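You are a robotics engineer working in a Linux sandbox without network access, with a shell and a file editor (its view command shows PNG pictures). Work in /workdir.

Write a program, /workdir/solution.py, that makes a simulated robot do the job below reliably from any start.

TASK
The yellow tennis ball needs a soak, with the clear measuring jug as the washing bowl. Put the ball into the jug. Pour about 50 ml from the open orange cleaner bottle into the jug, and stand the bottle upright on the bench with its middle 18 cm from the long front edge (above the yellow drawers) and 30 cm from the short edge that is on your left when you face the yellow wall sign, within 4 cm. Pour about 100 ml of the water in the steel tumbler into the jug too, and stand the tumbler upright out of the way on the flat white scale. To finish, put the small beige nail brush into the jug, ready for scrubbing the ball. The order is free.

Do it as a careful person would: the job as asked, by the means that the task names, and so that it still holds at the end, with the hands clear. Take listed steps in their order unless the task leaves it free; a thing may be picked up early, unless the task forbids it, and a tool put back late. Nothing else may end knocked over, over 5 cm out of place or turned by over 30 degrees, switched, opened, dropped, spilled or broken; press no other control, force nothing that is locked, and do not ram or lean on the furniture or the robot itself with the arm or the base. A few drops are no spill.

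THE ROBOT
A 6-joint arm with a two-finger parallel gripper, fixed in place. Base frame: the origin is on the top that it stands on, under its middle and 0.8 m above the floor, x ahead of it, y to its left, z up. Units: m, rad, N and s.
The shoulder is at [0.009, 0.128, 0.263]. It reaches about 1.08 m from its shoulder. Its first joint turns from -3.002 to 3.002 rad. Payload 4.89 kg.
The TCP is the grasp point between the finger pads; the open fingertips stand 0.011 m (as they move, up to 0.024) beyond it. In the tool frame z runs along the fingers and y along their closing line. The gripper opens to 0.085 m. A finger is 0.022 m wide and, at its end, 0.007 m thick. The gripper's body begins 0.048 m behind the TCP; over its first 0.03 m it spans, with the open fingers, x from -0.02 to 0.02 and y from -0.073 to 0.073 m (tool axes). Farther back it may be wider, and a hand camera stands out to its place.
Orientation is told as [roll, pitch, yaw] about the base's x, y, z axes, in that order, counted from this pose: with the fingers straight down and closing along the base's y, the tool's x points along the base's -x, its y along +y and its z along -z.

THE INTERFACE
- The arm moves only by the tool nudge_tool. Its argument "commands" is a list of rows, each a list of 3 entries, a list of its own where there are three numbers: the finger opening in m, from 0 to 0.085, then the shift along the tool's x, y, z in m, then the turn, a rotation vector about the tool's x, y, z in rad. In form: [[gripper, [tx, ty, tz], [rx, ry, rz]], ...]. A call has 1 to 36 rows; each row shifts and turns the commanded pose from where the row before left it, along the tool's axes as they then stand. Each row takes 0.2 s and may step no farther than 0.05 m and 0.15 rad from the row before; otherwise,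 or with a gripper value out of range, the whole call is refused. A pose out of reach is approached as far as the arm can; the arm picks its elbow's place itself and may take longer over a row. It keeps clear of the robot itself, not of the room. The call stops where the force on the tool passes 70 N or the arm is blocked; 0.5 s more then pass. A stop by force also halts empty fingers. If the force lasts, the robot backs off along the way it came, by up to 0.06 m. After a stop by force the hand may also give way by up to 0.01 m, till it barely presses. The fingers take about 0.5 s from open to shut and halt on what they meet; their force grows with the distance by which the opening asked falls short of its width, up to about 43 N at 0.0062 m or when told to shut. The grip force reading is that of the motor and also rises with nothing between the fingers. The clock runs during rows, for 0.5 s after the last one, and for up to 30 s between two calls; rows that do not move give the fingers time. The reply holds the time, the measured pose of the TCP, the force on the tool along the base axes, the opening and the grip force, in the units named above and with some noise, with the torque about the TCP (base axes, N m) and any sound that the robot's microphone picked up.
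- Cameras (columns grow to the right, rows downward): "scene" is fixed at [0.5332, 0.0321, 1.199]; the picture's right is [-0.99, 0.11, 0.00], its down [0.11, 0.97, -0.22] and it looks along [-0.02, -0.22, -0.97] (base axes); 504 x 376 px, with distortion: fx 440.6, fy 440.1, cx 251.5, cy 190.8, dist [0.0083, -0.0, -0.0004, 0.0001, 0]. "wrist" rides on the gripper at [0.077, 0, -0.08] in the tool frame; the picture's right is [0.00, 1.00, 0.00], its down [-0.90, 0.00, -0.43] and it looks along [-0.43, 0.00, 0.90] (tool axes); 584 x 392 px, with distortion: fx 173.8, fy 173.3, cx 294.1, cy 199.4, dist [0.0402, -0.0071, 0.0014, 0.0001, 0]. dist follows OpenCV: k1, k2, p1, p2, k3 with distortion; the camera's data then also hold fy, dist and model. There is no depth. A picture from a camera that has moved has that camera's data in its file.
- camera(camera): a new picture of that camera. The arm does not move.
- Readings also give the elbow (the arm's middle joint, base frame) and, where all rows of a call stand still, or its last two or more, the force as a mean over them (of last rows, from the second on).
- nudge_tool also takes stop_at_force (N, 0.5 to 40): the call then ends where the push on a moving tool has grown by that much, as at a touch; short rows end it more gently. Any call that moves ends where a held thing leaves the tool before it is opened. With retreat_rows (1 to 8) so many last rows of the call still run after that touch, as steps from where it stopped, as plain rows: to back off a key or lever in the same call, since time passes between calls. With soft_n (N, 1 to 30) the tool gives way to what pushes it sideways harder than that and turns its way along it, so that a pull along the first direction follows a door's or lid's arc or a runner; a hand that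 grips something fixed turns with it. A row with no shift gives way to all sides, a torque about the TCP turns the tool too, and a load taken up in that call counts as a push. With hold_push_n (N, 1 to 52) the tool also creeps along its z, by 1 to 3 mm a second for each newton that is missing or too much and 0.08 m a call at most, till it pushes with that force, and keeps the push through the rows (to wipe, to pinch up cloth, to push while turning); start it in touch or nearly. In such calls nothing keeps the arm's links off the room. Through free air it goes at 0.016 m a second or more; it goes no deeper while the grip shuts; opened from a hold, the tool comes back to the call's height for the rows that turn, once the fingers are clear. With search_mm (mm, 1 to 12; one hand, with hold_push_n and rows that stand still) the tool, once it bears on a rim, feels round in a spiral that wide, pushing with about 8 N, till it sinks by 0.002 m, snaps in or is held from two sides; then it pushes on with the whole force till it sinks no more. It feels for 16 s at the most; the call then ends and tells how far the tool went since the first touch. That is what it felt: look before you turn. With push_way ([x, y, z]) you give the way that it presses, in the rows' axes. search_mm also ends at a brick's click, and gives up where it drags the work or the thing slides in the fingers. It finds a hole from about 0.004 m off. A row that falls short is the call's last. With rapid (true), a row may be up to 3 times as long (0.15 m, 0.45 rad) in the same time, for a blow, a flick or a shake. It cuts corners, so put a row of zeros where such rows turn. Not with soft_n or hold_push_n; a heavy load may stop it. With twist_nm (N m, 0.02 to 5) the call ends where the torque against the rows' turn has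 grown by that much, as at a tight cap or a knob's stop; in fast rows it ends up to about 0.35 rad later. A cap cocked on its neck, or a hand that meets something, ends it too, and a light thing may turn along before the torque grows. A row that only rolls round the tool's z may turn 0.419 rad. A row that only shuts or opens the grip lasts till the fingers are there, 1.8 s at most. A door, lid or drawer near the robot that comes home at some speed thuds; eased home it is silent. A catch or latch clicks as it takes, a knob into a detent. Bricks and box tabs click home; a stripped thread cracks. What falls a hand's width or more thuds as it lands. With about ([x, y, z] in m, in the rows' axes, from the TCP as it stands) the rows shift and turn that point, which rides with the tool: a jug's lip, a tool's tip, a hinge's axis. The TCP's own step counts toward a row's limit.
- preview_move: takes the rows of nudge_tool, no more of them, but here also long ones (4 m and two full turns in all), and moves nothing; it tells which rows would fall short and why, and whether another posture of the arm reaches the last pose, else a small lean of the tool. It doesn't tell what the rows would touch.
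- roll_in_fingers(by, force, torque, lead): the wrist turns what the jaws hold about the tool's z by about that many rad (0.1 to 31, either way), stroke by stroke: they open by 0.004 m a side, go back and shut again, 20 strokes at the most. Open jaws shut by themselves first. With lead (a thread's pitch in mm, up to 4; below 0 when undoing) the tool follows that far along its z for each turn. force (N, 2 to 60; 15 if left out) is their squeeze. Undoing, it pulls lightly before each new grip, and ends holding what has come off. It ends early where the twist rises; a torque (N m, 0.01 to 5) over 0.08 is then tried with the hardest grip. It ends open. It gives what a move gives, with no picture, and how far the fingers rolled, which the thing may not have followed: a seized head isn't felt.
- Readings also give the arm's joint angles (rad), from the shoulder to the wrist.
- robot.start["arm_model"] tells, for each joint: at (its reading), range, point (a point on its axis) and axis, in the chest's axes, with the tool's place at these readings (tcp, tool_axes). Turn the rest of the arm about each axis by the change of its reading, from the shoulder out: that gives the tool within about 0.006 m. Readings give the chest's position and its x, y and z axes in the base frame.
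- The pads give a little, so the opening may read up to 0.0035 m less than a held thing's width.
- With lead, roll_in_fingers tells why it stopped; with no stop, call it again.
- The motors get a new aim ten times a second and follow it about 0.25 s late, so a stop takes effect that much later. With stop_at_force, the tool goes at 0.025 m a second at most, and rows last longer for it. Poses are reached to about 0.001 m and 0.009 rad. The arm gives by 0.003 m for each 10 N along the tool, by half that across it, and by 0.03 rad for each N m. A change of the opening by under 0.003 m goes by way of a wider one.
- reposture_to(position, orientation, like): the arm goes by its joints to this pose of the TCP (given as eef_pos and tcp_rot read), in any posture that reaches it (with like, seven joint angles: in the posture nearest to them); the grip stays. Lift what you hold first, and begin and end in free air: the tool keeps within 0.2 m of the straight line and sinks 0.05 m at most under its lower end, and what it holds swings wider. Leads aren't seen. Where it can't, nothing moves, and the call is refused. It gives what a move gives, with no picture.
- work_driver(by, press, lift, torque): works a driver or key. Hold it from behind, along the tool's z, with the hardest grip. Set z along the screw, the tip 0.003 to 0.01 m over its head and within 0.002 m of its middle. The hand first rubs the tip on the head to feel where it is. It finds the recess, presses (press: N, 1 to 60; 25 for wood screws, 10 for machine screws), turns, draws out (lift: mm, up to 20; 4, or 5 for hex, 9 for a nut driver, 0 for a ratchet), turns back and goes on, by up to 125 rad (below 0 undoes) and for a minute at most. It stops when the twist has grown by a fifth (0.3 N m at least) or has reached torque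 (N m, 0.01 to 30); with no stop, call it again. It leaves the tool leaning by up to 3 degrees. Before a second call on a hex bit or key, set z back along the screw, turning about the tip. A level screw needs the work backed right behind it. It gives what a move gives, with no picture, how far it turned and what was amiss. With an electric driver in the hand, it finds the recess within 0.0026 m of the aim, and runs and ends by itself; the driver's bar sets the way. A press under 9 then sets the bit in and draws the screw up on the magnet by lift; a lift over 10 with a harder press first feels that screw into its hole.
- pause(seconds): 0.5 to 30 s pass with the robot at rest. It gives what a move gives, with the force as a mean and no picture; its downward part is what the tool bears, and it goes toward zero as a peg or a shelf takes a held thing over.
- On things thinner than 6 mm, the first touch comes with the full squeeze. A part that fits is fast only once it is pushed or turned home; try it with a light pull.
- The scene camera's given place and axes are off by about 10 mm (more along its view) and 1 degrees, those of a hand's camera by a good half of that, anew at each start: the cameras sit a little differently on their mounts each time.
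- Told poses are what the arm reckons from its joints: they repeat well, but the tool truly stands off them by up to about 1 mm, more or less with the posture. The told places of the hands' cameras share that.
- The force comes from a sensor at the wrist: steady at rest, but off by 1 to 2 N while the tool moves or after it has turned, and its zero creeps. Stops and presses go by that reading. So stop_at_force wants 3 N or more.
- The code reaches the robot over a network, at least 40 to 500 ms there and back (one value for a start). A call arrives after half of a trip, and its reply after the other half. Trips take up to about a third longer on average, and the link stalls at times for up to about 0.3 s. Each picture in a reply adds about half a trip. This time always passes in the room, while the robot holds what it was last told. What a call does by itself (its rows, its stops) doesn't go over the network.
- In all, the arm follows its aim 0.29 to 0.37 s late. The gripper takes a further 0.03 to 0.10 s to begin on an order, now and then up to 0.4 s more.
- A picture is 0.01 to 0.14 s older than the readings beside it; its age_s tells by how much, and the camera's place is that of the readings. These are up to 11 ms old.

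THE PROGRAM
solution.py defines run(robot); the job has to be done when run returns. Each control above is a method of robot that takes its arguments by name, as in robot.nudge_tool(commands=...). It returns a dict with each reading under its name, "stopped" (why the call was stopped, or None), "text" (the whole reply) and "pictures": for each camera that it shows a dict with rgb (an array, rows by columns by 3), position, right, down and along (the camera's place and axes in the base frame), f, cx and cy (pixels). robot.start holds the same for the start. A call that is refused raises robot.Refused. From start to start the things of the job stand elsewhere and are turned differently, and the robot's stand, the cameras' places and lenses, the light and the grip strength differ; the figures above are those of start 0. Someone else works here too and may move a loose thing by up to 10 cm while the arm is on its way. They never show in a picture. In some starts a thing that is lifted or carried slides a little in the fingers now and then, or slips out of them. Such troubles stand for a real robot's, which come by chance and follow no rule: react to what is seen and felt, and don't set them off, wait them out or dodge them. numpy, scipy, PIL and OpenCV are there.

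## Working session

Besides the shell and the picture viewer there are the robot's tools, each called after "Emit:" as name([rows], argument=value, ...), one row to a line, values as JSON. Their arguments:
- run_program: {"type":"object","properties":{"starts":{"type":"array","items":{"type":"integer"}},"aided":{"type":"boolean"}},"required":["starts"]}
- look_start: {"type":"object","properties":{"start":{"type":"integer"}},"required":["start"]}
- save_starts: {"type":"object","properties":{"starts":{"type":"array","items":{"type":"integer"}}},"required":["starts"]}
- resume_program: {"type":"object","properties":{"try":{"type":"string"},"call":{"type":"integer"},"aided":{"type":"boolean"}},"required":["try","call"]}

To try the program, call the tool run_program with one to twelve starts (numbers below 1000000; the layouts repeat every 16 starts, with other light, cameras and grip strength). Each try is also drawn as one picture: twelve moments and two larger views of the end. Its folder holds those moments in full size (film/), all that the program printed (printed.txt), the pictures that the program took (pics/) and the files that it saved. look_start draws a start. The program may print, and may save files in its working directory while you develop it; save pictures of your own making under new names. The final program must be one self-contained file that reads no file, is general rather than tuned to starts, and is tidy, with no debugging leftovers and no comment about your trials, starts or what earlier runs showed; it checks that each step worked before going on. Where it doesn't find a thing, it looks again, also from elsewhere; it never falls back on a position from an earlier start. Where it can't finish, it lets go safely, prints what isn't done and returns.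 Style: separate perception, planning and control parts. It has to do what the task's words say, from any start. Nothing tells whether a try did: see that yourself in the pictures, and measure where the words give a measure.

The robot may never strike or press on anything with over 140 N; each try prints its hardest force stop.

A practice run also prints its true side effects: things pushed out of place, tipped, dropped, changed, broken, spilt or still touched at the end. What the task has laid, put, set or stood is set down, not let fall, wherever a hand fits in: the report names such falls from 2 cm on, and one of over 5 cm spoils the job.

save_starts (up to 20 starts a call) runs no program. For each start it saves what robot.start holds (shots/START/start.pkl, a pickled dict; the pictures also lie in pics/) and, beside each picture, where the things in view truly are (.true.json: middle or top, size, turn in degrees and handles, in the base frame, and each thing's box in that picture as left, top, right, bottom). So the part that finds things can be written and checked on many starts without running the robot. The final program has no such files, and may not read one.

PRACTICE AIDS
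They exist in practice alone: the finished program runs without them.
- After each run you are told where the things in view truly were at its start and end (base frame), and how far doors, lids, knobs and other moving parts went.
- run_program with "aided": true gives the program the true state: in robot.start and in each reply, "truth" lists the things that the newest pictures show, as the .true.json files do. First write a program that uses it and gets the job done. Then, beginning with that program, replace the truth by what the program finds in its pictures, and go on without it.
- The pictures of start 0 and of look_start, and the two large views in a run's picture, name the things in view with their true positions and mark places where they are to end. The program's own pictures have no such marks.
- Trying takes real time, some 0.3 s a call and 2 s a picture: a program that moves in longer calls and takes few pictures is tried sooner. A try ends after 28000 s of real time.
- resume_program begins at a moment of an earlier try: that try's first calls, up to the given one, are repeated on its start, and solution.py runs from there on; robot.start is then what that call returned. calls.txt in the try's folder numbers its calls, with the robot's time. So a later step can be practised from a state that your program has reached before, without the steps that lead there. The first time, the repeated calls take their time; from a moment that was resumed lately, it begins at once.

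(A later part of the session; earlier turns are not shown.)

```bash
cd /workdir && wc -l src/*.py && cat build.sh && cat src/k_job.py
```

```text
  135 src/a_geom.py
  141 src/b_view.py
  185 src/c_bench.py
  315 src/d_things.py
  238 src/e_held.py
  507 src/g_plan.py
  162 src/h_ctrl.py
  157 src/j_scout.py
  315 src/k_job.py
 2155 total
#!/bin/sh
cd /workdir; cat src/[a-y]_*.py "$@" > solution.py; python3 -c "import ast;ast.parse(open('solution.py').read())"


# ======================================================================================
# The job: its steps
# ======================================================================================

BOTTLE_FROM_LEFT, BOTTLE_FROM_FRONT = 0.30, 0.18
NEAR_GOAL = 0.027
TRIES, NEW_GRIPS = 8, 3


class Job:
    """Each step can begin again after a mishap, and returns once its result has been checked."""

    def __init__(self, robot):
        self.hand = Hand(robot, Kinematics(robot.start))
        self.scout = Scout(self.hand)
        self.accounts = {dose: Account(dose) for dose in (CLEANER, WATER)}
        self.first_grip = None  # how the load lay in the fingers when it was taken
        self.new_grips = Counter()

    @property
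    def planner(self):
        return self.scout.planner

    # ---- taking and letting go ---------------------------------------------------------

    def take(self, kind):
        hand, grip = self.hand, GRIPS[kind]
        if hand.holds(kind):
            return
        self.put_back()
        grasp, approach = self.planner.grasp(self.scout.where(kind), hand.pose)
        hand.opening = grip.opening
        hand.travel(grasp.shifted(approach[0]), self.planner)
        try:
            self.close_in(kind, grasp, approach)
        except Mishap:
            hand.set_opening(grip.opening)
            hand.move(grasp.shifted(approach[0]), GENTLE)
            raise
        hand.load = Load.taken(self.scout.things[kind], hand.pose)
        self.track(standing=True)
        self.first_grip = hand.load
        self.scout.room.forget(kind)
        hand.move(hand.pose.shifted(0.02 * UP), CREEP)
        hand.move(hand.pose.shifted((LIFT - 0.02) * UP), GENTLE)

    def close_in(self, kind, grasp, approach):
        """Goes in step by step, aiming anew by a picture at each, and shuts the fingers."""
        hand, grip, first = self.hand, GRIPS[kind], self.scout.things[kind]
        for shift in approach[1:] + [np.zeros(3)]:
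            self.scout.watch(kind)
            thing = self.scout.things[kind]
            aim = replace(grasp, position=thing.to_base(first.to_own(grasp.position)),
                          heading=grasp.heading + thing.yaw - first.yaw)
            if hand.move(aim.shifted(shift), GENTLE, touch=7 if shift[2] < 0.05 else None):
                if np.linalg.norm(hand.position - aim.position) > 0.007:
                    self.scout.in_doubt.add(kind)
                    raise Mishap(f"the hand touched something on its way to the {kind.name}")
                hand.move(hand.pose.shifted(0.1 * approach[-1]), CREEP)
        hand.set_opening(grip.squeeze)
        if not grip.widths[0] < hand.width < grip.widths[1]:
            self.scout.in_doubt.add(kind)
            raise Mishap(f"the fingers missed the {kind.name}")

    def track(self, view=None, standing=False):
        """Sees how a held vessel lies in the fingers. Gives how much is in it, if that shows."""
        hand = self.hand
        for dose in (CLEANER, WATER):
            if hand.holds(dose.vessel) and not hand.barely_holds():
                load, amount = dose.in_hand(view or hand.look(), hand.load, standing)
                hand.load = load or hand.load.out_of_sight()
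                return amount
        return None

    def ask_new_grip(self, reason):
        """Has the load taken anew, unless that has been done often enough."""
        kind = self.hand.load.kind
        if self.new_grips[kind] < NEW_GRIPS or self.hand.barely_holds():
            self.new_grips[kind] += 1
            raise Sagged(reason)

    def check_grip(self):
        load, first = self.hand.load, self.first_grip
        if first.upright_lean < (GRIPS[load.kind].stances[0].lean - 3) * DEG:
            self.ask_new_grip(f"the {load.kind.name} has to be turned before it can be poured")
        if (load.slack or np.linalg.norm(load.grasp_point - first.grasp_point) > 0.012
                or abs(load.upright_lean - first.upright_lean) > 12 * DEG):
            self.ask_new_grip(f"the {load.kind.name} has slid in the fingers")

    def set_down(self, goal, support=None):
        """Lowers the held thing until it is felt to stand, and lets go of it."""
        hand, kind = self.hand, self.hand.load.kind
        pose, clear = self.planner.set_down(hand.load, goal, hand.pose, support)
        place = pose.to_base(hand.load.foot)
        hand.travel(pose.shifted(LIFT * UP), self.planner)
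        for height in (0.09, 0.05, 0.04):
            self.track()
            pose = hand.load.standing(place, pose.heading)
            hand.move(pose.shifted((height + hand.load.slack) * UP), GENTLE)
        if self.feel_down(pose) > 0.04 + hand.load.slack:
            self.scout.in_doubt.update([support] if support else [])
            raise Blocked(f"the {kind.name} was not felt to stand", pose)
        hand.load = None
        hand.set_opening(GRIPS[kind].opening)
        self.scout.note(Thing(kind, place, pose.heading))
        hand.move(hand.pose.shifted(clear), GENTLE)

    def feel_down(self, pose):
        """How far above a pose the load comes to bear twice in a row; endless if it does not."""
        last = math.inf
        for _ in range(6):
            if not self.hand.move(pose.shifted(-0.03 * UP), FEEL, touch=3.5):
                break
            above = self.hand.position[2] - pose.position[2]
            if abs(above - last) < 0.004:
                return above
            last = above
        return math.inf

    def put_back(self):
        """Frees the hand by standing what it holds where that was taken from."""
        if self.hand.load:
            self.set_down(self.scout.things[self.hand.load.kind].foot, None)

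    # ---- pouring -----------------------------------------------------------------------

    def tilt(self, pour, tilt, pace=GENTLE):
        self.hand.follow(pour.path(self.hand.load, self.hand.pose, tilt), pace)

    def stop_at(self, pour, tilt):
        """The view at a tilt, and a list of the amount that it shows, if it shows one."""
        self.tilt(pour, tilt * DEG)
        view = self.hand.look()
        amount = self.track(view)
        return view, [] if amount is None else [amount]

    def lead_in(self, pour):
        """Tilts to just short of pouring, with an eye on grip and jug. Gives the amounts seen."""
        scout, dose = self.scout, pour.dose
        amounts, sightings = [], 0
        for tilt in dose.way_down:
            view, amount = self.stop_at(pour, tilt)
            amounts += amount
            self.check_grip()
            sightings += scout.watch(JUG, view)
            pour.jug = scout.things[JUG]
        if not sightings and not scout.false_alarms[JUG]:
            scout.in_doubt.add(JUG)
            raise Mishap("the jug is out of sight")
        if not amounts:
            self.ask_new_grip(f"the {dose.liquid} does not show in the {dose.vessel.name}")
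        return amounts

    def let_run(self, pour, tilt):
        """Keeps the vessel at a tilt, even if it sags in the grip, while the liquid runs out."""
        hand = self.hand
        self.tilt(pour, tilt - 8 * DEG)
        self.track()
        self.check_grip()
        for _ in range(4):
            self.tilt(pour, tilt, CREEP)
            for seconds in pour.dose.waits:
                hand.wait(seconds)
                self.track()
                if hand.load.tilt(hand.axes) < tilt - 0.4 * DEG:
                    break
            else:
                return

    def measure_out(self, pour):
        """Pours, gauges what is left, and tops up until the dose is out."""
        hand, dose, account = self.hand, pour.dose, self.accounts[pour.dose]
        account.before_go(self.lead_in(pour))
        while account.poured < dose.amount - dose.tolerance:
            self.let_run(pour, account.next_tilt())
            steepest = hand.axes
            self.tilt(pour, dose.way_back[0] * DEG)
            hand.wait(3)  # for the last trickle to end
            amounts = [amount for tilt in dose.way_back for amount in self.stop_at(pour, tilt)[1]]
            account.after_go(hand.load.tilt(steepest), amounts)

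    # ---- the steps ---------------------------------------------------------------------

    def pour(self, dose):
        hand = self.hand
        self.scout.where(JUG)
        self.take(dose.vessel)
        self.track()
        self.check_grip()
        pour = Pour.plan(self.planner, dose, hand.load, self.scout.where(JUG), hand.pose)
        hand.travel(pour.pose(hand.load, 0).shifted(0.04 * UP), self.planner)
        self.track()
        self.check_grip()
        hand.move(pour.pose(hand.load, 0), GENTLE)
        try:
            self.measure_out(pour)
        finally:
            if hand.load:
                self.tilt(pour, 0)
        poured = self.accounts[dose].poured
        print(f"Poured about {poured:.0f} ml of {dose.liquid}.")
        if poured > dose.amount + 3 * dose.tolerance:
            raise Failure(f"too much {dose.liquid} ran out")

    def goal_of(self, kind):
        """Where a vessel is to stand, and the thing that it stands on."""
        if kind is BOTTLE:
            return self.scout.bench.point(BOTTLE_FROM_LEFT, BOTTLE_FROM_FRONT), None
        return self.scout.where(SCALE).to_base(SCALE_PAN), SCALE

    def at_goal(self, kind):
        return (not self.hand.holds(kind)
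                and distance(self.scout.where(kind).foot, self.goal_of(kind)[0]) < NEAR_GOAL)

    def stand(self, kind):
        scout, support = self.scout, self.goal_of(kind)[1]
        if not self.at_goal(kind):
            self.take(kind)
            if support:
                scout.visit(support, 0.35)
            self.set_down(*self.goal_of(kind))
        view = scout.visit(kind, 0.45).view
        if support:
            scout.watch(support, view)
        if not self.at_goal(kind):
            raise Mishap(f"the {kind.name} stands off its place")

    def see_cleaner(self):
        if not self.scout.shows_in_jug(cleaner_likeness, 0.005):
            raise Failure("no cleaner shows in the jug")

    def put_in_jug(self, kind):
        hand, scout = self.hand, self.scout
        if kind in scout.in_doubt and scout.shows_in_jug(kind.likeness, 0.06):
            return
        self.take(kind)
        pose = self.planner.release(hand.load, scout.where(JUG), hand.pose)
        hand.travel(pose.shifted(0.12 * UP), self.planner)
        for height in (0.06, 0.0):
            before = scout.things[JUG].foot
            scout.watch(JUG)
            pose = pose.shifted(scout.things[JUG].foot - before)
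            if hand.move(pose.shifted(height * UP), GENTLE, touch=4):
                break
        if hand.position[2] > pose.position[2] + 0.015:
            hand.move(pose.shifted(0.12 * UP), GENTLE)
            scout.in_doubt.add(JUG)
            raise Sagged(f"the {kind.name} did not go into the jug's mouth")
        hand.load = None
        hand.set_opening(0.072 if kind is BALL else 0.048, 3)
        scout.lose(kind, pose.position)
        hand.move(pose.shifted(0.12 * UP), GENTLE)
        if not scout.shows_in_jug(kind.likeness, 0.06):
            raise Mishap(f"the {kind.name} does not show in the jug")

    # ---- the whole ---------------------------------------------------------------------

    def recover(self, mishap):
        """Gets the hand into free air again."""
        hand = self.hand
        if isinstance(mishap, Slipped):
            hand.set_opening(GRIPS[mishap.kind].opening)
            self.scout.lose(mishap.kind, hand.position)
        if isinstance(mishap, Blocked) and self.planner:
            self.planner.shunned.append(mishap.goal)
        if isinstance(mishap, (Slipped, Blocked, Sagged)):
            hand.move(hand.pose.raised_to(0.3), GENTLE)
            hand.wait(2)
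        if isinstance(mishap, Sagged):
            self.put_back()

    def persist(self, step, *arguments):
        """Does a step, anew after each mishap. Gives the reason if it stays undone."""
        self.scout.false_alarms.clear()
        mishap = None
        for _ in range(TRIES):
            try:
                if mishap:
                    self.recover(mishap)
                step(*arguments)
                return None
            except Mishap as new_mishap:
                mishap = new_mishap
                print(f"Trying again, since {mishap}.")
            except Failure as failure:
                return failure
        return mishap

    def run(self):
        failure = self.persist(self.scout.survey)
        if failure:
            print(f"Nothing is done, since {failure}.")
            return
        steps = (("pour the cleaner", self.pour, CLEANER),
                 ("stand the bottle", self.stand, BOTTLE),
                 ("see the cleaner in the jug", self.see_cleaner),
                 ("pour the water", self.pour, WATER),
                 ("stand the tumbler", self.stand, TUMBLER),
                 ("put the ball in", self.put_in_jug, BALL),
                 ("put the brush in", self.put_in_jug, BRUSH),
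                 ("stand the bottle", self.stand, BOTTLE),
                 ("stand the tumbler", self.stand, TUMBLER),
                 ("free the hand", self.put_back))
        outcomes = {name: self.persist(*step) for name, *step in steps}
        for name, failure in outcomes.items():
            if failure:
                print(f"Not done: {name}, since {failure}.")
        if not any(outcomes.values()):
            print("The job is done.")


def run(robot):
    Job(robot).run()
```

```bash
cd /workdir && cat src/e_held.py
```

```text
# ======================================================================================
# Perception: what the hand holds, and the liquids
# ======================================================================================

NEAREST_SIGHT = 0.018  # the camera does not show what is nearer


@dataclass(frozen=True)
class Load:
    """A held thing: its foot and its axes in the tool frame."""
    kind: Kind
    foot: np.ndarray
    axes: np.ndarray
    slack: float = 0.0  # how much farther down it may have slid unseen

    @classmethod
    def taken(cls, thing, pose):
        """A thing as it lies between the shut fingers, which centre it and turn it their way."""
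        pose = replace(pose, cant=0.0)
        foot = pose.to_tool(thing.foot) * [1, 0, 1]
        return cls(thing.kind, foot, pose.axes.T @ turn(pose.heading * UP))

    @property
    def upright_lean(self):
        """The lean of the hand at which the thing stands upright."""
        return math.atan2(self.axes[0, 2], -self.axes[2, 2])

    def to_tool(self, own_points):
        return self.foot + own_points @ self.axes.T

    @property
    def grasp_point(self):
        """In the thing's own axes."""
        return -self.foot @ self.axes

    def moved(self, shift, pitch=0.0, roll=0.0, pivot=np.zeros(3)):
        """Shifted in the fingers along its own axes, and turned about a point of the tool."""
        rotation = turn([roll, pitch, 0.0])
        return Load(self.kind, pivot + rotation @ (self.foot + self.axes @ shift - pivot),
                    rotation @ self.axes)

    def out_of_sight(self):
        """At worst it now hangs by its very top."""
        top = np.vstack(self.kind.hulls)[:, 2].max()
        return replace(self, slack=max(top - self.grasp_point[2], 0) + 0.01)

    def up(self, hand_axes_):
        """The room's vertical in the thing's own axes."""
        return (hand_axes_ @ self.axes)[2]

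    def tilt(self, hand_axes_):
        return math.acos(np.clip(self.up(hand_axes_)[2], -1, 1))

    def hulls(self):
        return [self.to_tool(hull - drop * UP) for hull in self.kind.hulls
                for drop in {0.0, self.slack}]

    def standing(self, place, heading):
        """The hand pose that stands the thing on a place."""
        return Pose.putting(self.foot, place, heading, self.upright_lean)


def snap(view, curve, edges, start, spread, windows):
    """Fits a curve, given as points by curve(values), to the edges in a picture.

    edges(pixels) tells the edge strength along rows of pixels that cross the curve outward.
    The values are kept near their start by their spread. The search narrows by the windows,
    in pixels. Gives the values and the share of the visible curve that lies on an edge.
    """
    values = np.array(start, float)
    beside_palm = view.uncovered(hand_hulls(view.opening)[-1:], 2)
    for window in windows:
        pixels = view.project(curve(values))
        tangents = np.gradient(pixels, axis=0)
        normals = tangents[:, ::-1] * [1, -1] / (np.linalg.norm(tangents, axis=1)[:, None] + 1e-9)
        normals *= np.sign(((pixels - pixels.mean(0)) * normals).sum())
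        offsets = np.arange(-window - 3, window + 3.1, 0.5)
        across = pixels[:, None] + offsets[:, None] * normals[:, None]
        visible = ndimage.minimum_filter1d(sample_pixels(beside_palm, across), 9) > 0.99
        visible &= view.depth(curve(values))[:, None] > NEAREST_SIGHT
        strength = edges(across) * visible * (np.abs(offsets) <= window)
        best = np.clip((strength / (1 + (offsets / window) ** 2)).argmax(1), 1, len(offsets) - 2)
        before, peak, after = (strength[np.arange(len(best)), best + k] for k in (-1, 0, 1))
        found = offsets[best] + np.clip(
            0.25 * (before - after) / np.minimum(before - 2 * peak + after, -1e-9), -0.5, 0.5)
        weights = np.clip(peak, 0, 1)

        def misses(trial):
            return ((view.project(curve(trial)) - pixels) * normals).sum(1) - found

        def misfit(trial):
            tolerance = max(0.5, window / 6)
            miss = misses(trial) / tolerance
            robust = np.sign(miss) * np.sqrt(weights * np.log1p(miss ** 2))
            return np.append(robust, (trial - start) / spread)

        values = optimize.least_squares(misfit, values, x_scale=spread, max_nfev=30).x
    on_edge = (np.abs(misses(values)) < 1.2) & (weights > 0.25)
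    return values, on_edge.sum() / (visible[:, len(offsets) // 2].sum() + 5)


def falling_edges(image, usual):
    """Edge strength as the outward drop of an image, as a share of the usual drop."""
    def edges(across):
        return -ndimage.gaussian_filter1d(sample_pixels(image, across), 2, axis=1, order=1) / usual
    return edges


def mouth_edges(view, far):
    """Edge strength as the end of the orange on the far rows, and as any change on the others."""
    rgb = cv2.GaussianBlur(view.rgb, (0, 0), 0.8)

    def edges(across):
        colours = sample_pixels(rgb, across)
        orange = np.percentile(colours[..., 0] - colours[..., 1], 75, axis=1).clip(15, None)
        slope = ndimage.gaussian_filter1d(colours, 1.5, axis=1, order=1) / orange[:, None, None]
        beyond = np.roll(colours, -6, axis=1) + 3
        ends = (slope[..., 1] - slope[..., 0]) * ramp(beyond[..., 1] / beyond[..., 0], 0.62, 0.75)
        return np.where(far[:, None], ends, np.linalg.norm(slope, axis=-1)) / 0.06
    return edges


def fit_rim(view, load, rim, edges, spread, windows, pivot=np.zeros(3)):
    """A held vessel moved so that its rim lies on the picture's edges, and how much of it does.

    The spread tells how freely it shifts along its three axes, pitches and rolls.
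    """
    def moved(values):
        change = values * spread
        return load.moved(change[:3], *change[3:], pivot)

    values, share = snap(view, lambda values: view.from_tool(moved(values).to_tool(rim)), edges,
                         np.zeros(5), np.ones(5), windows)
    return moved(values), share


def bottle_in_hand(view, load, standing):
    """The held bottle as the rim of its mouth shows it, and its weight; None if not seen.

    While it stands it is upright, and only its place between the flat pads is open. After that
    it can slide down and swing about them.
    """
    rim = ring(BOTTLE_MOUTH, BOTTLE_HEIGHT, 120)
    edges = mouth_edges(view, rim[:, 0] > -0.3 * BOTTLE_MOUTH)
    spread = (0.004, 0.003, 0.004, 0, 0) if standing else (0, 0.002, 0.004, 0.05, 0)
    pads = -0.005 * load.axes[:, 2]  # the middle of where they bear
    best, top = fit_rim(view, load, rim, edges, spread, (4, 2), pads)
    for slide, sag in product((0, 0.008, 0.02, 0.035), (0,) if standing else (0, 7, 14, 21, -7)):
        if top > 0.66:
            break
        found, share = fit_rim(view, load.moved(-slide * UP, sag * DEG, 0, pads), rim, edges,
                               spread, (30, 14, 6, 3), pads)
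        if share > top + 0.08:
            best, top = found, share
    return (best, bottle_weight(view, best)) if top > 0.45 else (None, None)


def bottle_weight(view, load):
    """The weight in g of the nearly level bottle, or None if its blue cleaner does not show.

    Through the mouth the camera sees how far the cleaner has run up the bottle's shoulder.
    """
    off_axis = np.arange(0.04, 0.017, -0.0001)
    shoulder = np.column_stack([off_axis, np.zeros_like(off_axis), 0.2473 - off_axis / 0.541])
    camera = ((view.position - view.hand_position) @ view.hand_axes - load.foot) @ load.axes
    for z in (BOTTLE_HEIGHT, BOTTLE_NECK):  # the line of sight has to pass both ends of the neck
        passing = camera + (shoulder - camera) * (camera[2] - z) / (camera[2] - shoulder[:, 2:])
        shoulder = shoulder[np.linalg.norm(passing[:, :2], axis=1) < BOTTLE_MOUTH - 0.001]
    past = load.tilt(view.hand_axes) / DEG - 84
    slant = math.atan2(-camera[0], camera[2] - BOTTLE_NECK)
    if len(shoulder) < 30 or not -5 < past < 3 or slant < 28 * DEG:
        return None
    strips = shoulder + np.array([[[0, y, 0]] for y in (-0.0015, 0, 0.0015)])
    red, _, blue = view.sample(cv2.GaussianBlur(view.rgb, (0, 0), 0.7),
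                               view.from_tool(load.to_tool(strips))).mean(0).T
    shallow = np.argmax(red > blue) - 8
    if not 0 < shallow < len(red) - 20 or blue[:shallow].mean() < 1.2 * red[:shallow].mean():
        return None
    tip = shallow + ndimage.gaussian_filter1d(blue, 3, order=1)[shallow:shallow + 26].argmin()
    return 320 - 19.3 * past - (17.4 - 0.3 * past) * (1000 * shoulder[tip, 0] - 28)


def tumbler_bore(z):
    return 0.0248 + 0.095 * z


def water_under(height, tilt):
    """The ml that the tilted tumbler holds under a surface which meets its axis at a height."""
    z = np.linspace(0.004, TUMBLER_HEIGHT, 200)
    chord = np.clip((height - z) / max(math.tan(tilt), 1e-6) / tumbler_bore(z), -1, 1)
    wet = math.pi / 2 + np.arcsin(chord) + chord * np.sqrt(1 - chord ** 2)
    return 1.02e6 * (wet * tumbler_bore(z) ** 2).mean() * np.ptp(z)


def tumbler_in_hand(view, load, standing):
    """The held tumbler, and the ml of water in it; None for what is not seen.

    Its rim gives its place, and the level waterline gives its lean.
    """
    rim = np.roll(ring(TUMBLER_RIM, TUMBLER_HEIGHT, 120), 27, 0)[:55]  # not before the fingers
    light = np.log(cv2.GaussianBlur(view.rgb.mean(-1), (0, 0), 0.7) + 10)
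    edges = falling_edges(-light, 0.05)
    best, top = None, 0.5
    for down, out in product((0, 0.012, 0.024), (0, 0.012, -0.012, 0.024)):
        found, share = fit_rim(view, load.moved(np.array([out, 0, -down])), rim, edges,
                               (0.003, 0.002, 0.004, 0, 0), (14, 8, 4, 2))
        share -= 3 * np.linalg.norm(found.foot - load.foot)
        if share > top:
            best, top = found, share
        if top > 0.8:
            break
    if standing or best is None or best.tilt(view.hand_axes) > 42 * DEG:
        return best, None
    return fit_waterline(view, best, falling_edges(light, 0.04))


def fit_waterline(view, load, edges):
    """The tumbler turned about its rim so that its waterline fits, and the ml under that line."""
    def leaning(values):
        return load.moved(np.zeros(3), *values[1:], load.to_tool(TUMBLER_HEIGHT * UP))

    def waterline(values):
        up, circle = leaning(values).up(view.hand_axes), ring(1, 0, 72)
        rise = circle @ up / up[2]
        z = (values[0] - tumbler_bore(0) * rise) / (1 + (tumbler_bore(1) - tumbler_bore(0)) * rise)
        z = np.clip(z, 0.004, TUMBLER_HEIGHT)[:, None]
        return view.from_tool(leaning(values).to_tool(circle * tumbler_bore(z) + z * UP))

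    for pitch, window in ((0, 5), (0, 12), (0.15, 10), (-0.15, 10)):
        fits = [snap(view, waterline, edges, np.array([height, pitch, 0]),
                     np.array([0.01, 0.05, 0.04]), (window, 3, 2))
                for height in np.arange(0.025, 0.09, 0.012)]
        values, share = max(fits, key=lambda fit: fit[1] * (fit[0][0] > 0.018))
        if share > 0.82:
            return leaning(values), water_under(values[0], leaning(values).tilt(view.hand_axes))
    return load, None
```

```bash
cd /workdir && cat src/g_plan.py
```

```text
# ======================================================================================
# Planning
# ======================================================================================

MAP_STEP = 0.005
ROOMY = 0.04  # more clearance than this makes no pose better
LINK_RADIUS, TRUNK_RADIUS = 0.06, 0.11
FOREARM_RADIUS, FOREARM_GUARD = 0.04, 0.069  # the arm keeps its gripper outside the guard
ROBOT_PLATE = np.array([[x, y, z] for x in (-0.25, 0.13) for y in (-0.24, 0.14) for z in (0, 0.11)])
MAST, MAST_GUARD = np.array([-0.115, -0.175]), 0.11  # the mast that stands on the robot's plate
CAMERA_BODY = np.array([[x, y, z] for x in (0.03, 0.102) for y in (-0.023, 0.023)
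                        for z in (-0.108, -0.075)])
APPROACH = (0.2, 0.14, 0.09, 0.045)  # the hand looks at a thing from these distances
LIFT = 0.17
EASY_LEAN = 35 * DEG  # up to this lean the hand can take any heading


@dataclass(frozen=True)
class Posture:
    joints: np.ndarray
    links: np.ndarray  # points on the middle line of the forearm and the wrist
    forearm: np.ndarray  # those of them that a sharply bent hand can meet, set closely
    trunk: np.ndarray  # points on the middle line of the column and the upper arm


class Kinematics:
    """Closed-form postures of the arm, with the elbow up."""

    def __init__(self, start):
        model = start["arm_model"]
        points = np.array(model["point"]) + start["chest position"]
        axes = np.array(model["axis"])
        self.pivot = points[0]
        self.upper_arm = np.linalg.norm(np.cross(points[3] - points[1], axes[1]))
        self.forearm = np.linalg.norm(np.cross(points[4] - points[3], axes[1]))
        self.side_offset = (points[5] - points[0]) @ axes[1]
        self.wrist_link = abs((points[6] - points[5]) @ axes[5])
        self.hand_length = (np.add(model["tcp"], start["chest position"]) - points[5]) @ axes[6]
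        self.ranges = np.array(model["range"])[[0, 1, 3, 4, 5, 6]] + [0.08, -0.08]
        self.ranges[2] = 0.4, 2.73  # keeps the elbow from stretching and from folding

    def solve(self, pose):
        """The posture for a hand pose, or None if it is out of reach."""
        axes = pose.axes
        along = axes[:, 2]
        wrist = pose.position - self.hand_length * along - self.pivot
        radius = math.hypot(wrist[0], wrist[1])
        if radius < self.side_offset + 0.05:
            return None
        base = bearing(wrist) - math.asin(self.side_offset / radius)
        out, side = level(base), level(base + math.pi / 2)
        bend = math.acos(side @ along)
        back = side * math.cos(bend) - along
        pitch = math.atan2(back @ out, back[2])
        link = out * math.cos(pitch) - UP * math.sin(pitch)
        knuckle = wrist - self.wrist_link * link
        r, z = knuckle @ out, knuckle[2]
        cosine = (r * r + z * z - self.upper_arm ** 2 - self.forearm ** 2) / (
            2 * self.upper_arm * self.forearm)
        if abs(cosine) > 1 or r < 0.08:
            return None
        elbow = math.acos(cosine)
        shoulder = math.atan2(r, z) - math.atan2(self.forearm * math.sin(elbow),
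                                                 self.upper_arm + self.forearm * cosine)
        roll = math.atan2(axes[:, 0] @ np.cross(link, along), -axes[:, 0] @ link)
        joints = np.array([base, shoulder, elbow, shoulder + elbow - pitch, bend, roll])
        if (joints < self.ranges[:, 0]).any() or (joints > self.ranges[:, 1]).any():
            return None
        chain = [self.upper_arm * (out * math.sin(shoulder) + UP * math.cos(shoulder)),
                 out * r + UP * z, knuckle, wrist, wrist + 0.09 * along]
        upper_arm = np.linspace(0, chain[0], 11) + self.side_offset * side
        links = np.linspace(chain[:-1], chain[1:], 7).reshape(-1, 3)
        moving = np.vstack([upper_arm, np.linspace(upper_arm[-1], chain[0], 5), links])
        if np.linalg.norm((self.pivot + moving)[:, :2] - MAST, axis=1).min() < MAST_GUARD:
            return None
        forearm = np.linspace(chain[:2], chain[1:3], 20).reshape(-1, 3)
        trunk = np.vstack([np.linspace(-self.pivot[2] * UP, 0.05 * UP, 8), upper_arm])
        return Posture(joints, *(self.pivot + points for points in (links, forearm, trunk)))

    def unwound(self, pose):
        """The same pose with the heading that the last joint reaches without passing its stop."""
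        wrist = pose.position - self.hand_length * pose.axes[:, 2] - self.pivot
        radius = max(math.hypot(wrist[0], wrist[1]), self.side_offset)
        base = bearing(wrist) - math.asin(self.side_offset / radius)
        return replace(pose, heading=base + (pose.heading - base) % math.tau)


def surface_points(hulls, spacing=0.012):
    """A thinned-out cloud of the corners of convex bodies and of the lines between them."""
    points = []
    for hull in hulls:
        count = min(int(np.linalg.norm(np.ptp(hull, axis=0)) / spacing) + 2, 12)
        few = hull[::1 + len(hull) // 40]
        points += [hull, np.linspace(few[:, None], few[None, :], count).reshape(-1, 3)]
    points = np.vstack(points)
    return points[np.unique(np.round(points / spacing), axis=0, return_index=True)[1]]


class Solid:
    """A convex body that tells a lower bound of the distance to it."""

    def __init__(self, corners):
        self.faces = np.unique(spatial.ConvexHull(corners).equations.round(4), axis=0)
        self.centre = corners.mean(0)
        self.radius = np.linalg.norm(corners - self.centre, axis=1).max()

    def distances(self, points):
        ways = np.linalg.norm(points - self.centre, axis=1) - self.radius
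        near = ways < 0.1
        ways[near] = (points[near] @ self.faces[:, :3].T + self.faces[:, 3]).max(1)
        return ways


def solids_of(thing):
    hulls = thing.hulls()
    if thing.kind is JUG:
        hulls.append(thing.to_base(np.vstack([JUG_HANDLE + [0.004, y, 0] for y in (-0.012, 0.012)]
                                             + [[[-0.072, 0, JUG_HEIGHT]]])))
    return [Solid(hull) for hull in hulls]


class Room:
    """All that the arm has to keep clear of: walls, clutter and the things of the job."""

    def __init__(self, bench, heights, things):
        self.bench = bench
        self.solids = {}
        self.plate = Solid(ROBOT_PLATE)
        cells = bench.cells(MAP_STEP).reshape(-1, 3) + 0.016 * UP
        known = self.plate.distances(cells) < 0.015
        for thing in things:
            self.note(thing)
            margin = 0.025 if thing.kind in GRIPS else 0.012
            known |= self.solids[thing.kind][0].distances(cells) < margin
        heights = np.where(known.reshape(heights.shape), 0, heights)
        heights = ndimage.grey_closing(ndimage.grey_opening(heights, 3), 6)
        levels = np.arange(0, TALLEST_CLUTTER + 0.06, MAP_STEP)
        free = levels >= 1.1 * heights[..., None]
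        self.field = MAP_STEP * np.where(free, ndimage.distance_transform_edt(free) - 0.5,
                                         0.5 - ndimage.distance_transform_edt(~free))

    def note(self, thing):
        self.solids[thing.kind] = solids_of(thing)

    def forget(self, kind):
        self.solids.pop(kind, None)

    def distances(self, points, ignore=()):
        """How far these points are from the nearest obstacle, the bench top aside."""
        along, across = self.bench.from_left(points), self.bench.from_front(points)
        index = np.array([along, across, points[:, 2]]) / MAP_STEP
        inside = np.clip(index, 0, np.array(self.field.shape)[:, None] - 1)
        mapped = ndimage.map_coordinates(self.field, inside, order=1)
        beyond = np.linalg.norm(index - inside, axis=0) * MAP_STEP
        ways = [np.where(beyond > 0, np.hypot(mapped, beyond), mapped),
                along, BENCH_DEPTH - 0.02 - across, self.plate.distances(points)]
        ways += [solid.distances(points) for kind, solids in self.solids.items()
                 if kind not in ignore for solid in solids]
        return np.min(ways, axis=0)


@dataclass(frozen=True)
class Stance:
    """One way for the hand to stand to a thing that it takes. Angles are in degrees here."""
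    lean: float
    cant: float = 0.0
    short: float = 0.0  # how far the grasp point stays short of the thing's axis
    cost: float = 0.0


def stances(leans, cants=(0,), shorts=(0.0,)):
    """All combinations, which cost the more the less plain they are."""
    return tuple(Stance(lean, cant, short, 2e-4 * lean + 7e-4 * abs(cant) + 0.3 * abs(short))
                 for lean, cant, short in product(leans, cants, shorts))


@dataclass(frozen=True)
class Grip:
    """How a kind of thing is taken."""
    height: float  # of the grasp point
    opening: float  # on the way in and out
    squeeze: float  # the opening that is asked while it is held
    widths: tuple  # the opening that is read while it is held
    stances: tuple


# A vessel is poured in its first stance only, which holds it well and lets the camera see into it.
GRIPS = {
    BOTTLE: Grip(0.148, FULL_OPENING, 0.0, (0.052, 0.067),
                 (Stance(58, short=0.003), Stance(52, short=0.01, cost=0.05))),
    TUMBLER: Grip(0.077, FULL_OPENING, 0.0, (0.056, 0.074), (Stance(35),)),
    BALL: Grip(0.035, FULL_OPENING, 0.05, (0.0505, 0.067), stances((0, 15, 30, 45))),
    BRUSH: Grip(0.032, 0.056, 0.0, (0.028, 0.046),
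                stances((0, 15, 30, 45, 58), (0, 12, -12, 24, -24), (0.0, 0.02, -0.02))),
}


def line(start, goal, pivot=np.zeros(3)):
    """Poses that take a point of the tool along a straight line while the hand turns evenly."""
    ends = [np.append(pose.to_base(pivot), pose.angles) for pose in (start, goal)]
    count = int((np.abs(ends[1] - ends[0]) / [0.02, 0.02, 0.02, 0.1, 0.05, 0.05]).max()) + 2
    return [Pose.putting(pivot, row[:3], *row[3:]) for row in np.linspace(*ends, count)]


def swing(start, goal, pivot):
    """Poses that swing round the arm's first joint from one pose to another."""
    ends = [np.array([bearing(p.position - pivot), distance(p.position, pivot), p.position[2],
                      *p.angles]) for p in (start, goal)]
    count = int((np.abs(ends[1] - ends[0]) / [0.04, 0.025, 0.025, 0.12, 0.1, 0.1]).max()) + 2
    return [Pose(at_height(pivot + radius * level(angle), z), *angles)
            for angle, radius, z, *angles in np.linspace(*ends, count)]


class Planner:
    """Chooses hand poses and routes that are in reach and keep clear of the room."""

    HEADINGS = np.arange(0, 360, 10) * DEG

    def __init__(self, kinematics, room):
        self.kinematics, self.room = kinematics, room
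        self.gripper = surface_points(hand_hulls(FULL_OPENING))
        self.shunned = []  # poses that the hand did not get to

    @staticmethod
    def body(opening, load=None):
        """Points of the hand and of what it holds, in the tool frame."""
        return surface_points(hand_hulls(opening) + [CAMERA_BODY] + (load.hulls() if load else []))

    def meets_forearm(self, forearm, body):
        return (spatial.distance.cdist(forearm, self.gripper).min() < FOREARM_GUARD
                or spatial.distance.cdist(forearm, body).min() < FOREARM_RADIUS)

    def clearance(self, poses, body, ignore=(), enough=-1.0):
        """The least clearance over some poses; -1 where one is out of reach or under enough.

        An elbow that is nearly stretched or folded counts as little clearance.
        """
        least = 1.0
        for pose in poses:
            posture = self.kinematics.solve(pose)
            if posture is None:
                return -1.0
            points = pose.to_base(body)
            off_trunk = spatial.distance.cdist(points, posture.trunk).min() - TRUNK_RADIUS
            if off_trunk < 0 or self.meets_forearm(pose.to_tool(posture.forearm), body):
                return -1.0
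            least = min(least, self.room.distances(points, ignore).min(), off_trunk + 0.015,
                        self.room.distances(posture.links).min() - LINK_RADIUS,
                        posture.links[:, 2].min() - LINK_RADIUS,
                        0.15 * (posture.joints[2] - 0.3), 0.5 * (2.74 - posture.joints[2]))
            if least < enough:
                return -1.0
        return least

    def best(self, options, body, ignore, what):
        """The best of some (poses, cost) options: the roomiest, with its cost taken off."""
        rooms, worths = [-0.008, 0.015, ROOMY], [-0.054, 0.015, ROOMY]
        winner, top = None, -1.0
        options = [(poses, cost + 0.1 * self.setbacks(poses)) for poses, cost in options]
        for poses, cost in sorted(options, key=lambda option: option[1]):
            if ROOMY - cost <= top:
                break
            room = self.clearance(poses, body, ignore, np.interp(top + cost, worths, rooms))
            if room > -1 and np.interp(room, rooms, worths) - cost > top:
                winner, top = poses, np.interp(room, rooms, worths) - cost
        if winner is None:
            raise NoRoom(f"there is no room to {what}")
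        return winner

    def setbacks(self, poses):
        """How often the hand has failed to get to a pose like one of these."""
        return sum(any(distance(pose.position, other.position) < 0.06
                       and np.abs(wrap(pose.angles - other.angles)).max() < 14 * DEG
                       for pose in poses) for other in self.shunned)

    def effort(self, pose, now):
        """A small cost for turning the hand far and for ending near the last joint's stop."""
        pose = self.kinematics.unwound(pose)
        from_stop = abs(wrap(pose.heading - bearing(pose.position - self.kinematics.pivot) + 0.2))
        return 0.002 * abs(pose.heading - now.heading) + 0.01 * max(0.5 - from_stop, 0)

    def route(self, start, goal, body):
        """Paths that lead up, across and down, at the lowest height that is roomy."""
        if self.clearance([start], body) == -1:
            better = self.escape(start, body)
            return [line(start, better)] + self.route(better, goal, body)
        goal = self.kinematics.unwound(goal)
        at_ends = min(self.clearance([pose], body) for pose in (start, goal))
        found, top = None, min(0.005, at_ends - 0.005)
        for z in np.arange(min(start.position[2], goal.position[2]), 0.6, 0.03):
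            first, last = start.raised_to(z), goal.raised_to(z)
            up, down = line(start, first), line(last, goal)
            if self.clearance(up + down, body) < min(0.01, at_ends - 0.003):
                break
            for across in self.crossings(first, last):
                room = self.clearance(across, body, enough=top)
                if room > max(top, -1) and self.unbroken(across):
                    found, top = [up, across, down], room
                    if top >= ROOMY:
                        return found
        if found is None:
            self.shunned.append(goal)
            raise NoWay("there is no free way for the hand")
        return found

    def escape(self, start, body):
        """A pose well in reach that is near to one at the edge of it."""
        outward = level(bearing(start.position - self.kinematics.pivot))
        options = [([replace(start.shifted(way * outward + rise * UP), lean=start.lean + lean,
                             heading=start.heading + spin)],
                    0.3 * (abs(way) + rise) + 0.05 * (abs(lean) + abs(spin)))
                   for way, rise, lean, spin in product((0, -0.03, 0.03, -0.08, 0.08), (0, 0.04),
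                                                        (0, -0.15, 0.15), (0, -0.2, 0.2))]
        return self.best(options, body, (), "move on")[0]

    def crossings(self, first, last):
        """A plain swing, and swings by way of a distance and a lean that let the hand turn."""
        pivot = self.kinematics.pivot
        z = max(first.position[2], last.position[2])
        inner = [replace(pose, position=at_height(
            pivot + 0.5 * level(bearing(pose.position - pivot)), z)) for pose in (first, last)]
        turned = [Pose(pose.position, *other.angles) for pose, other in zip(inner, inner[::-1])]
        eased = [[replace(pose, lean=min(pose.lean, EASY_LEAN)) for pose in poses]
                 for poses in ((first, last), inner)]
        for stops in ([], turned[:1], turned[1:], inner, *eased):
            poses = [first, *stops, last]
            yield [first] + [pose for a, b in zip(poses, poses[1:])
                             for pose in swing(a, b, pivot)[1:]]

    def unbroken(self, path):
        rolls = [self.kinematics.solve(pose).joints[-1] for pose in path]
        return np.abs(np.diff(rolls)).max() < 1

    def look(self, spot, targets, view, now, load):
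        """The pose that puts the camera at a spot and shows it most of the target points."""
        leans = np.array([12, 25, 38] if load else [0, 12, 25, 38]) * DEG
        options = []
        for heading, lean in product(self.HEADINGS[::2], leans):
            pose = Pose.putting(CAMERA_IN_TOOL, spot, heading, lean)
            seen = view.sees(view.from_tool(pose.to_tool(targets)))
            options.append(([pose], 0.05 * (1 - seen.mean()) + self.effort(pose, now)))
        return self.best(options, self.body(FULL_OPENING, load), (), "look from there")[0]

    @staticmethod
    def ways_in(pose, cost):
        """Options that lead to a pose: the pose, the points of its approach, and a lift."""
        for slope, share in product({min(pose.lean, EASY_LEAN), pose.lean / 3}, (1.0, 0.7)):
            poses = [pose.backed_off(share * way, slope) for way in (0,) + APPROACH + (0.02,)]
            poses += [pose.shifted(rise * UP) for rise in (0.05, 0.1, LIFT)]
            yield poses, cost + 0.015 * (min(pose.lean, EASY_LEAN) - slope) + 0.02 * (1 - share)

    def taking(self, thing, heading, stance):
        height = GRIPS[thing.kind].height + 2e-4 * abs(stance.cant)
        place = thing.foot + height * UP - stance.short * level(heading)
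        return self.kinematics.unwound(Pose(place, heading, stance.lean * DEG, stance.cant * DEG))

    def grasp(self, thing, now):
        """A grasp, and the shifts from it to the points of its approach, the farthest first."""
        grip = GRIPS[thing.kind]
        headings = (thing.yaw, thing.yaw + math.pi) if thing.kind.turns else self.HEADINGS
        options = []
        for heading, stance in product(headings, grip.stances):
            pose = self.taking(thing, heading, stance)
            options += self.ways_in(pose, stance.cost + self.effort(pose, now))
        grasp, *approach = self.best(options, self.body(grip.opening), [thing.kind],
                                     f"take the {thing.kind.name}")
        return grasp, [pose.position - grasp.position for pose in approach[:len(APPROACH)]]

    def set_down(self, load, goal, now, support):
        """The pose that stands a load at or near a goal, and the shift that clears the hand.

        It favours the headings at which the thing can be taken again in its first stance.
        """
        grip, options = GRIPS[load.kind], []
        empty = self.body(grip.opening)
        for heading in self.HEADINGS:
            again = self.taking(Thing(load.kind, goal), heading, grip.stances[0])
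            awkward = all(self.clearance(poses, empty, [support], 0.015) < 0
                          for poses, _ in self.ways_in(again, 0))
            for shift in [np.zeros(3), *ring(0.018, 0, 6)]:
                pose = self.kinematics.unwound(load.standing(goal + shift, heading))
                options += self.ways_in(pose, 0.03 * awkward + self.effort(pose, now)
                                        + 1.5 * np.linalg.norm(shift))
        pose, clear, *_ = self.best(options, self.body(FULL_OPENING, load), [support],
                                    f"stand the {load.kind.name}")
        return pose, clear.position - pose.position

    def release(self, load, jug, now):
        """The pose that holds a load as deep in the jug as the hand's knuckles let it."""
        middle = np.vstack(load.hulls()).mean(0) * [1, 0, 0]
        place = at_height(jug.foot, JUG_HEIGHT - 0.012)
        options = []
        for heading in self.HEADINGS:
            pose = self.kinematics.unwound(Pose.putting(middle, place, heading, 0.0))
            options.append(([pose, pose.shifted(0.12 * UP)], self.effort(pose, now)))
        return self.best(options, self.body(FULL_OPENING), [JUG], "reach into the jug")[0]


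def bottle_keeps(tilt):
    return np.interp(tilt / DEG, (90, 98, 104), (462, 262, 132))


def tumbler_keeps(tilt):
    return water_under(TUMBLER_HEIGHT - tumbler_bore(TUMBLER_HEIGHT) * math.tan(tilt), tilt) + 6


@dataclass(frozen=True, eq=False)
class Dose:
    """What is poured from a vessel, and how. Tilts are in degrees here."""
    liquid: str
    amount: float
    tolerance: float
    vessel: Kind
    lip: np.ndarray
    in_hand: object  # (View, Load) -> (the load as it is seen, how much is in it)
    keeps: object  # a tilt in rad -> how much stays in the vessel
    usual_fill: float
    reserve: float  # the first go stays this much short, since there is no taking back
    tilts: tuple  # the range in which it pours
    way_down: tuple  # the tilts at which the hand stops to look
    way_back: tuple
    waits: tuple  # in s, between the pictures while the liquid runs out


CLEANER = Dose("cleaner", 50, 5, BOTTLE, np.array([BOTTLE_MOUTH, 0, BOTTLE_LIP]), bottle_in_hand,
               bottle_keeps, 386, 12, (90, 102), (50, 56, 62, 76, 82, 84, 86),
               (84, 82.5, 81), (1.5, 2, 3, 4, 6, 8))
WATER = Dose("water", 100, 9, TUMBLER, np.array([TUMBLER_RIM, 0, TUMBLER_HEIGHT]), tumbler_in_hand,
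             tumbler_keeps, 155, 0, (45, 80), (10, 24, 34), (36, 30, 24), (1.5, 1.5, 2))


class Account:
    """Keeps count of what has run out of a vessel, and tells how far to tilt it for the rest."""

    GOES = 6

    def __init__(self, dose):
        self.dose = dose
        self.full = self.left = dose.usual_fill
        self.goes = 0
        self.surplus = 0.0  # how much more stays in the vessel than its tilt lets expect

    @property
    def poured(self):
        return self.full - self.left

    def before_go(self, amounts):
        """Enters the amounts that some pictures show, if there are any."""
        if not self.goes:
            self.full = self.left = np.median(amounts + 2 * [self.dose.usual_fill])
        elif amounts:
            self.left = np.median(amounts)

    def next_tilt(self):
        dose = self.dose
        if self.goes == self.GOES:
            raise Failure(f"too little {dose.liquid} runs out")
        aim = self.full - dose.amount + (-self.surplus if self.goes else dose.reserve)
        self.goes += 1
        tilts = np.linspace(*dose.tilts, 200) * DEG
        return tilts[np.argmin([abs(dose.keeps(tilt) - aim) for tilt in tilts])]

    def after_go(self, tilt, amounts):
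        """Enters what should be left after a tilt, and what the pictures show of it."""
        expected = self.dose.keeps(tilt)
        self.left = np.median(amounts + [min(self.left, expected + self.surplus)])
        if amounts:
            self.surplus = self.left - expected


class Pour:
    """The hand poses that tilt a held vessel about its lip, just above the jug."""

    GAP = 0.02

    def __init__(self, dose, jug, heading):
        self.dose, self.jug, self.heading = dose, jug, heading
        self.own_points = surface_points(dose.vessel.hulls + [dose.lip[None]])
        self.hand_points = surface_points(hand_hulls(0.065))

    def pose(self, load, tilt):
        spot = at_height(self.jug.foot - 0.012 * level(self.heading), 0)
        pose = Pose.putting(load.to_tool(self.dose.lip), spot, self.heading,
                            load.upright_lean - tilt)
        points = pose.to_base(np.vstack([load.to_tool(self.own_points), self.hand_points]))
        beyond_rim = np.linalg.norm((points - self.jug.foot)[:, :2], axis=1) - JUG_RIM - 0.04
        needed = JUG_HEIGHT + self.GAP - np.clip(beyond_rim, 0, 0.02) - points[:, 2]
        return pose.shifted(needed.max() * UP)

    def path(self, load, now, tilt):
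        first = load.upright_lean - now.lean
        tilts = np.linspace(first, tilt, int(abs(tilt - first) / (2 * DEG)) + 2)
        return [now] + [self.pose(load, between) for between in tilts[1:]]

    @classmethod
    def plan(cls, planner, dose, load, jug, now):
        """Chooses the side to pour from, with room to spare for a vessel that sags in the grip."""
        pour = cls(dose, jug, 0.0)
        options = []
        for pour.heading in planner.HEADINGS:
            poses = [pour.pose(load, tilt) for tilt in np.linspace(0, dose.tilts[1] + 4, 7) * DEG]
            options.append((poses, planner.effort(poses[0], now)))
        poses = planner.best(options, planner.body(0.065, load), [JUG], "pour")
        pour.heading = planner.kinematics.unwound(poses[0]).heading
        return pour
```

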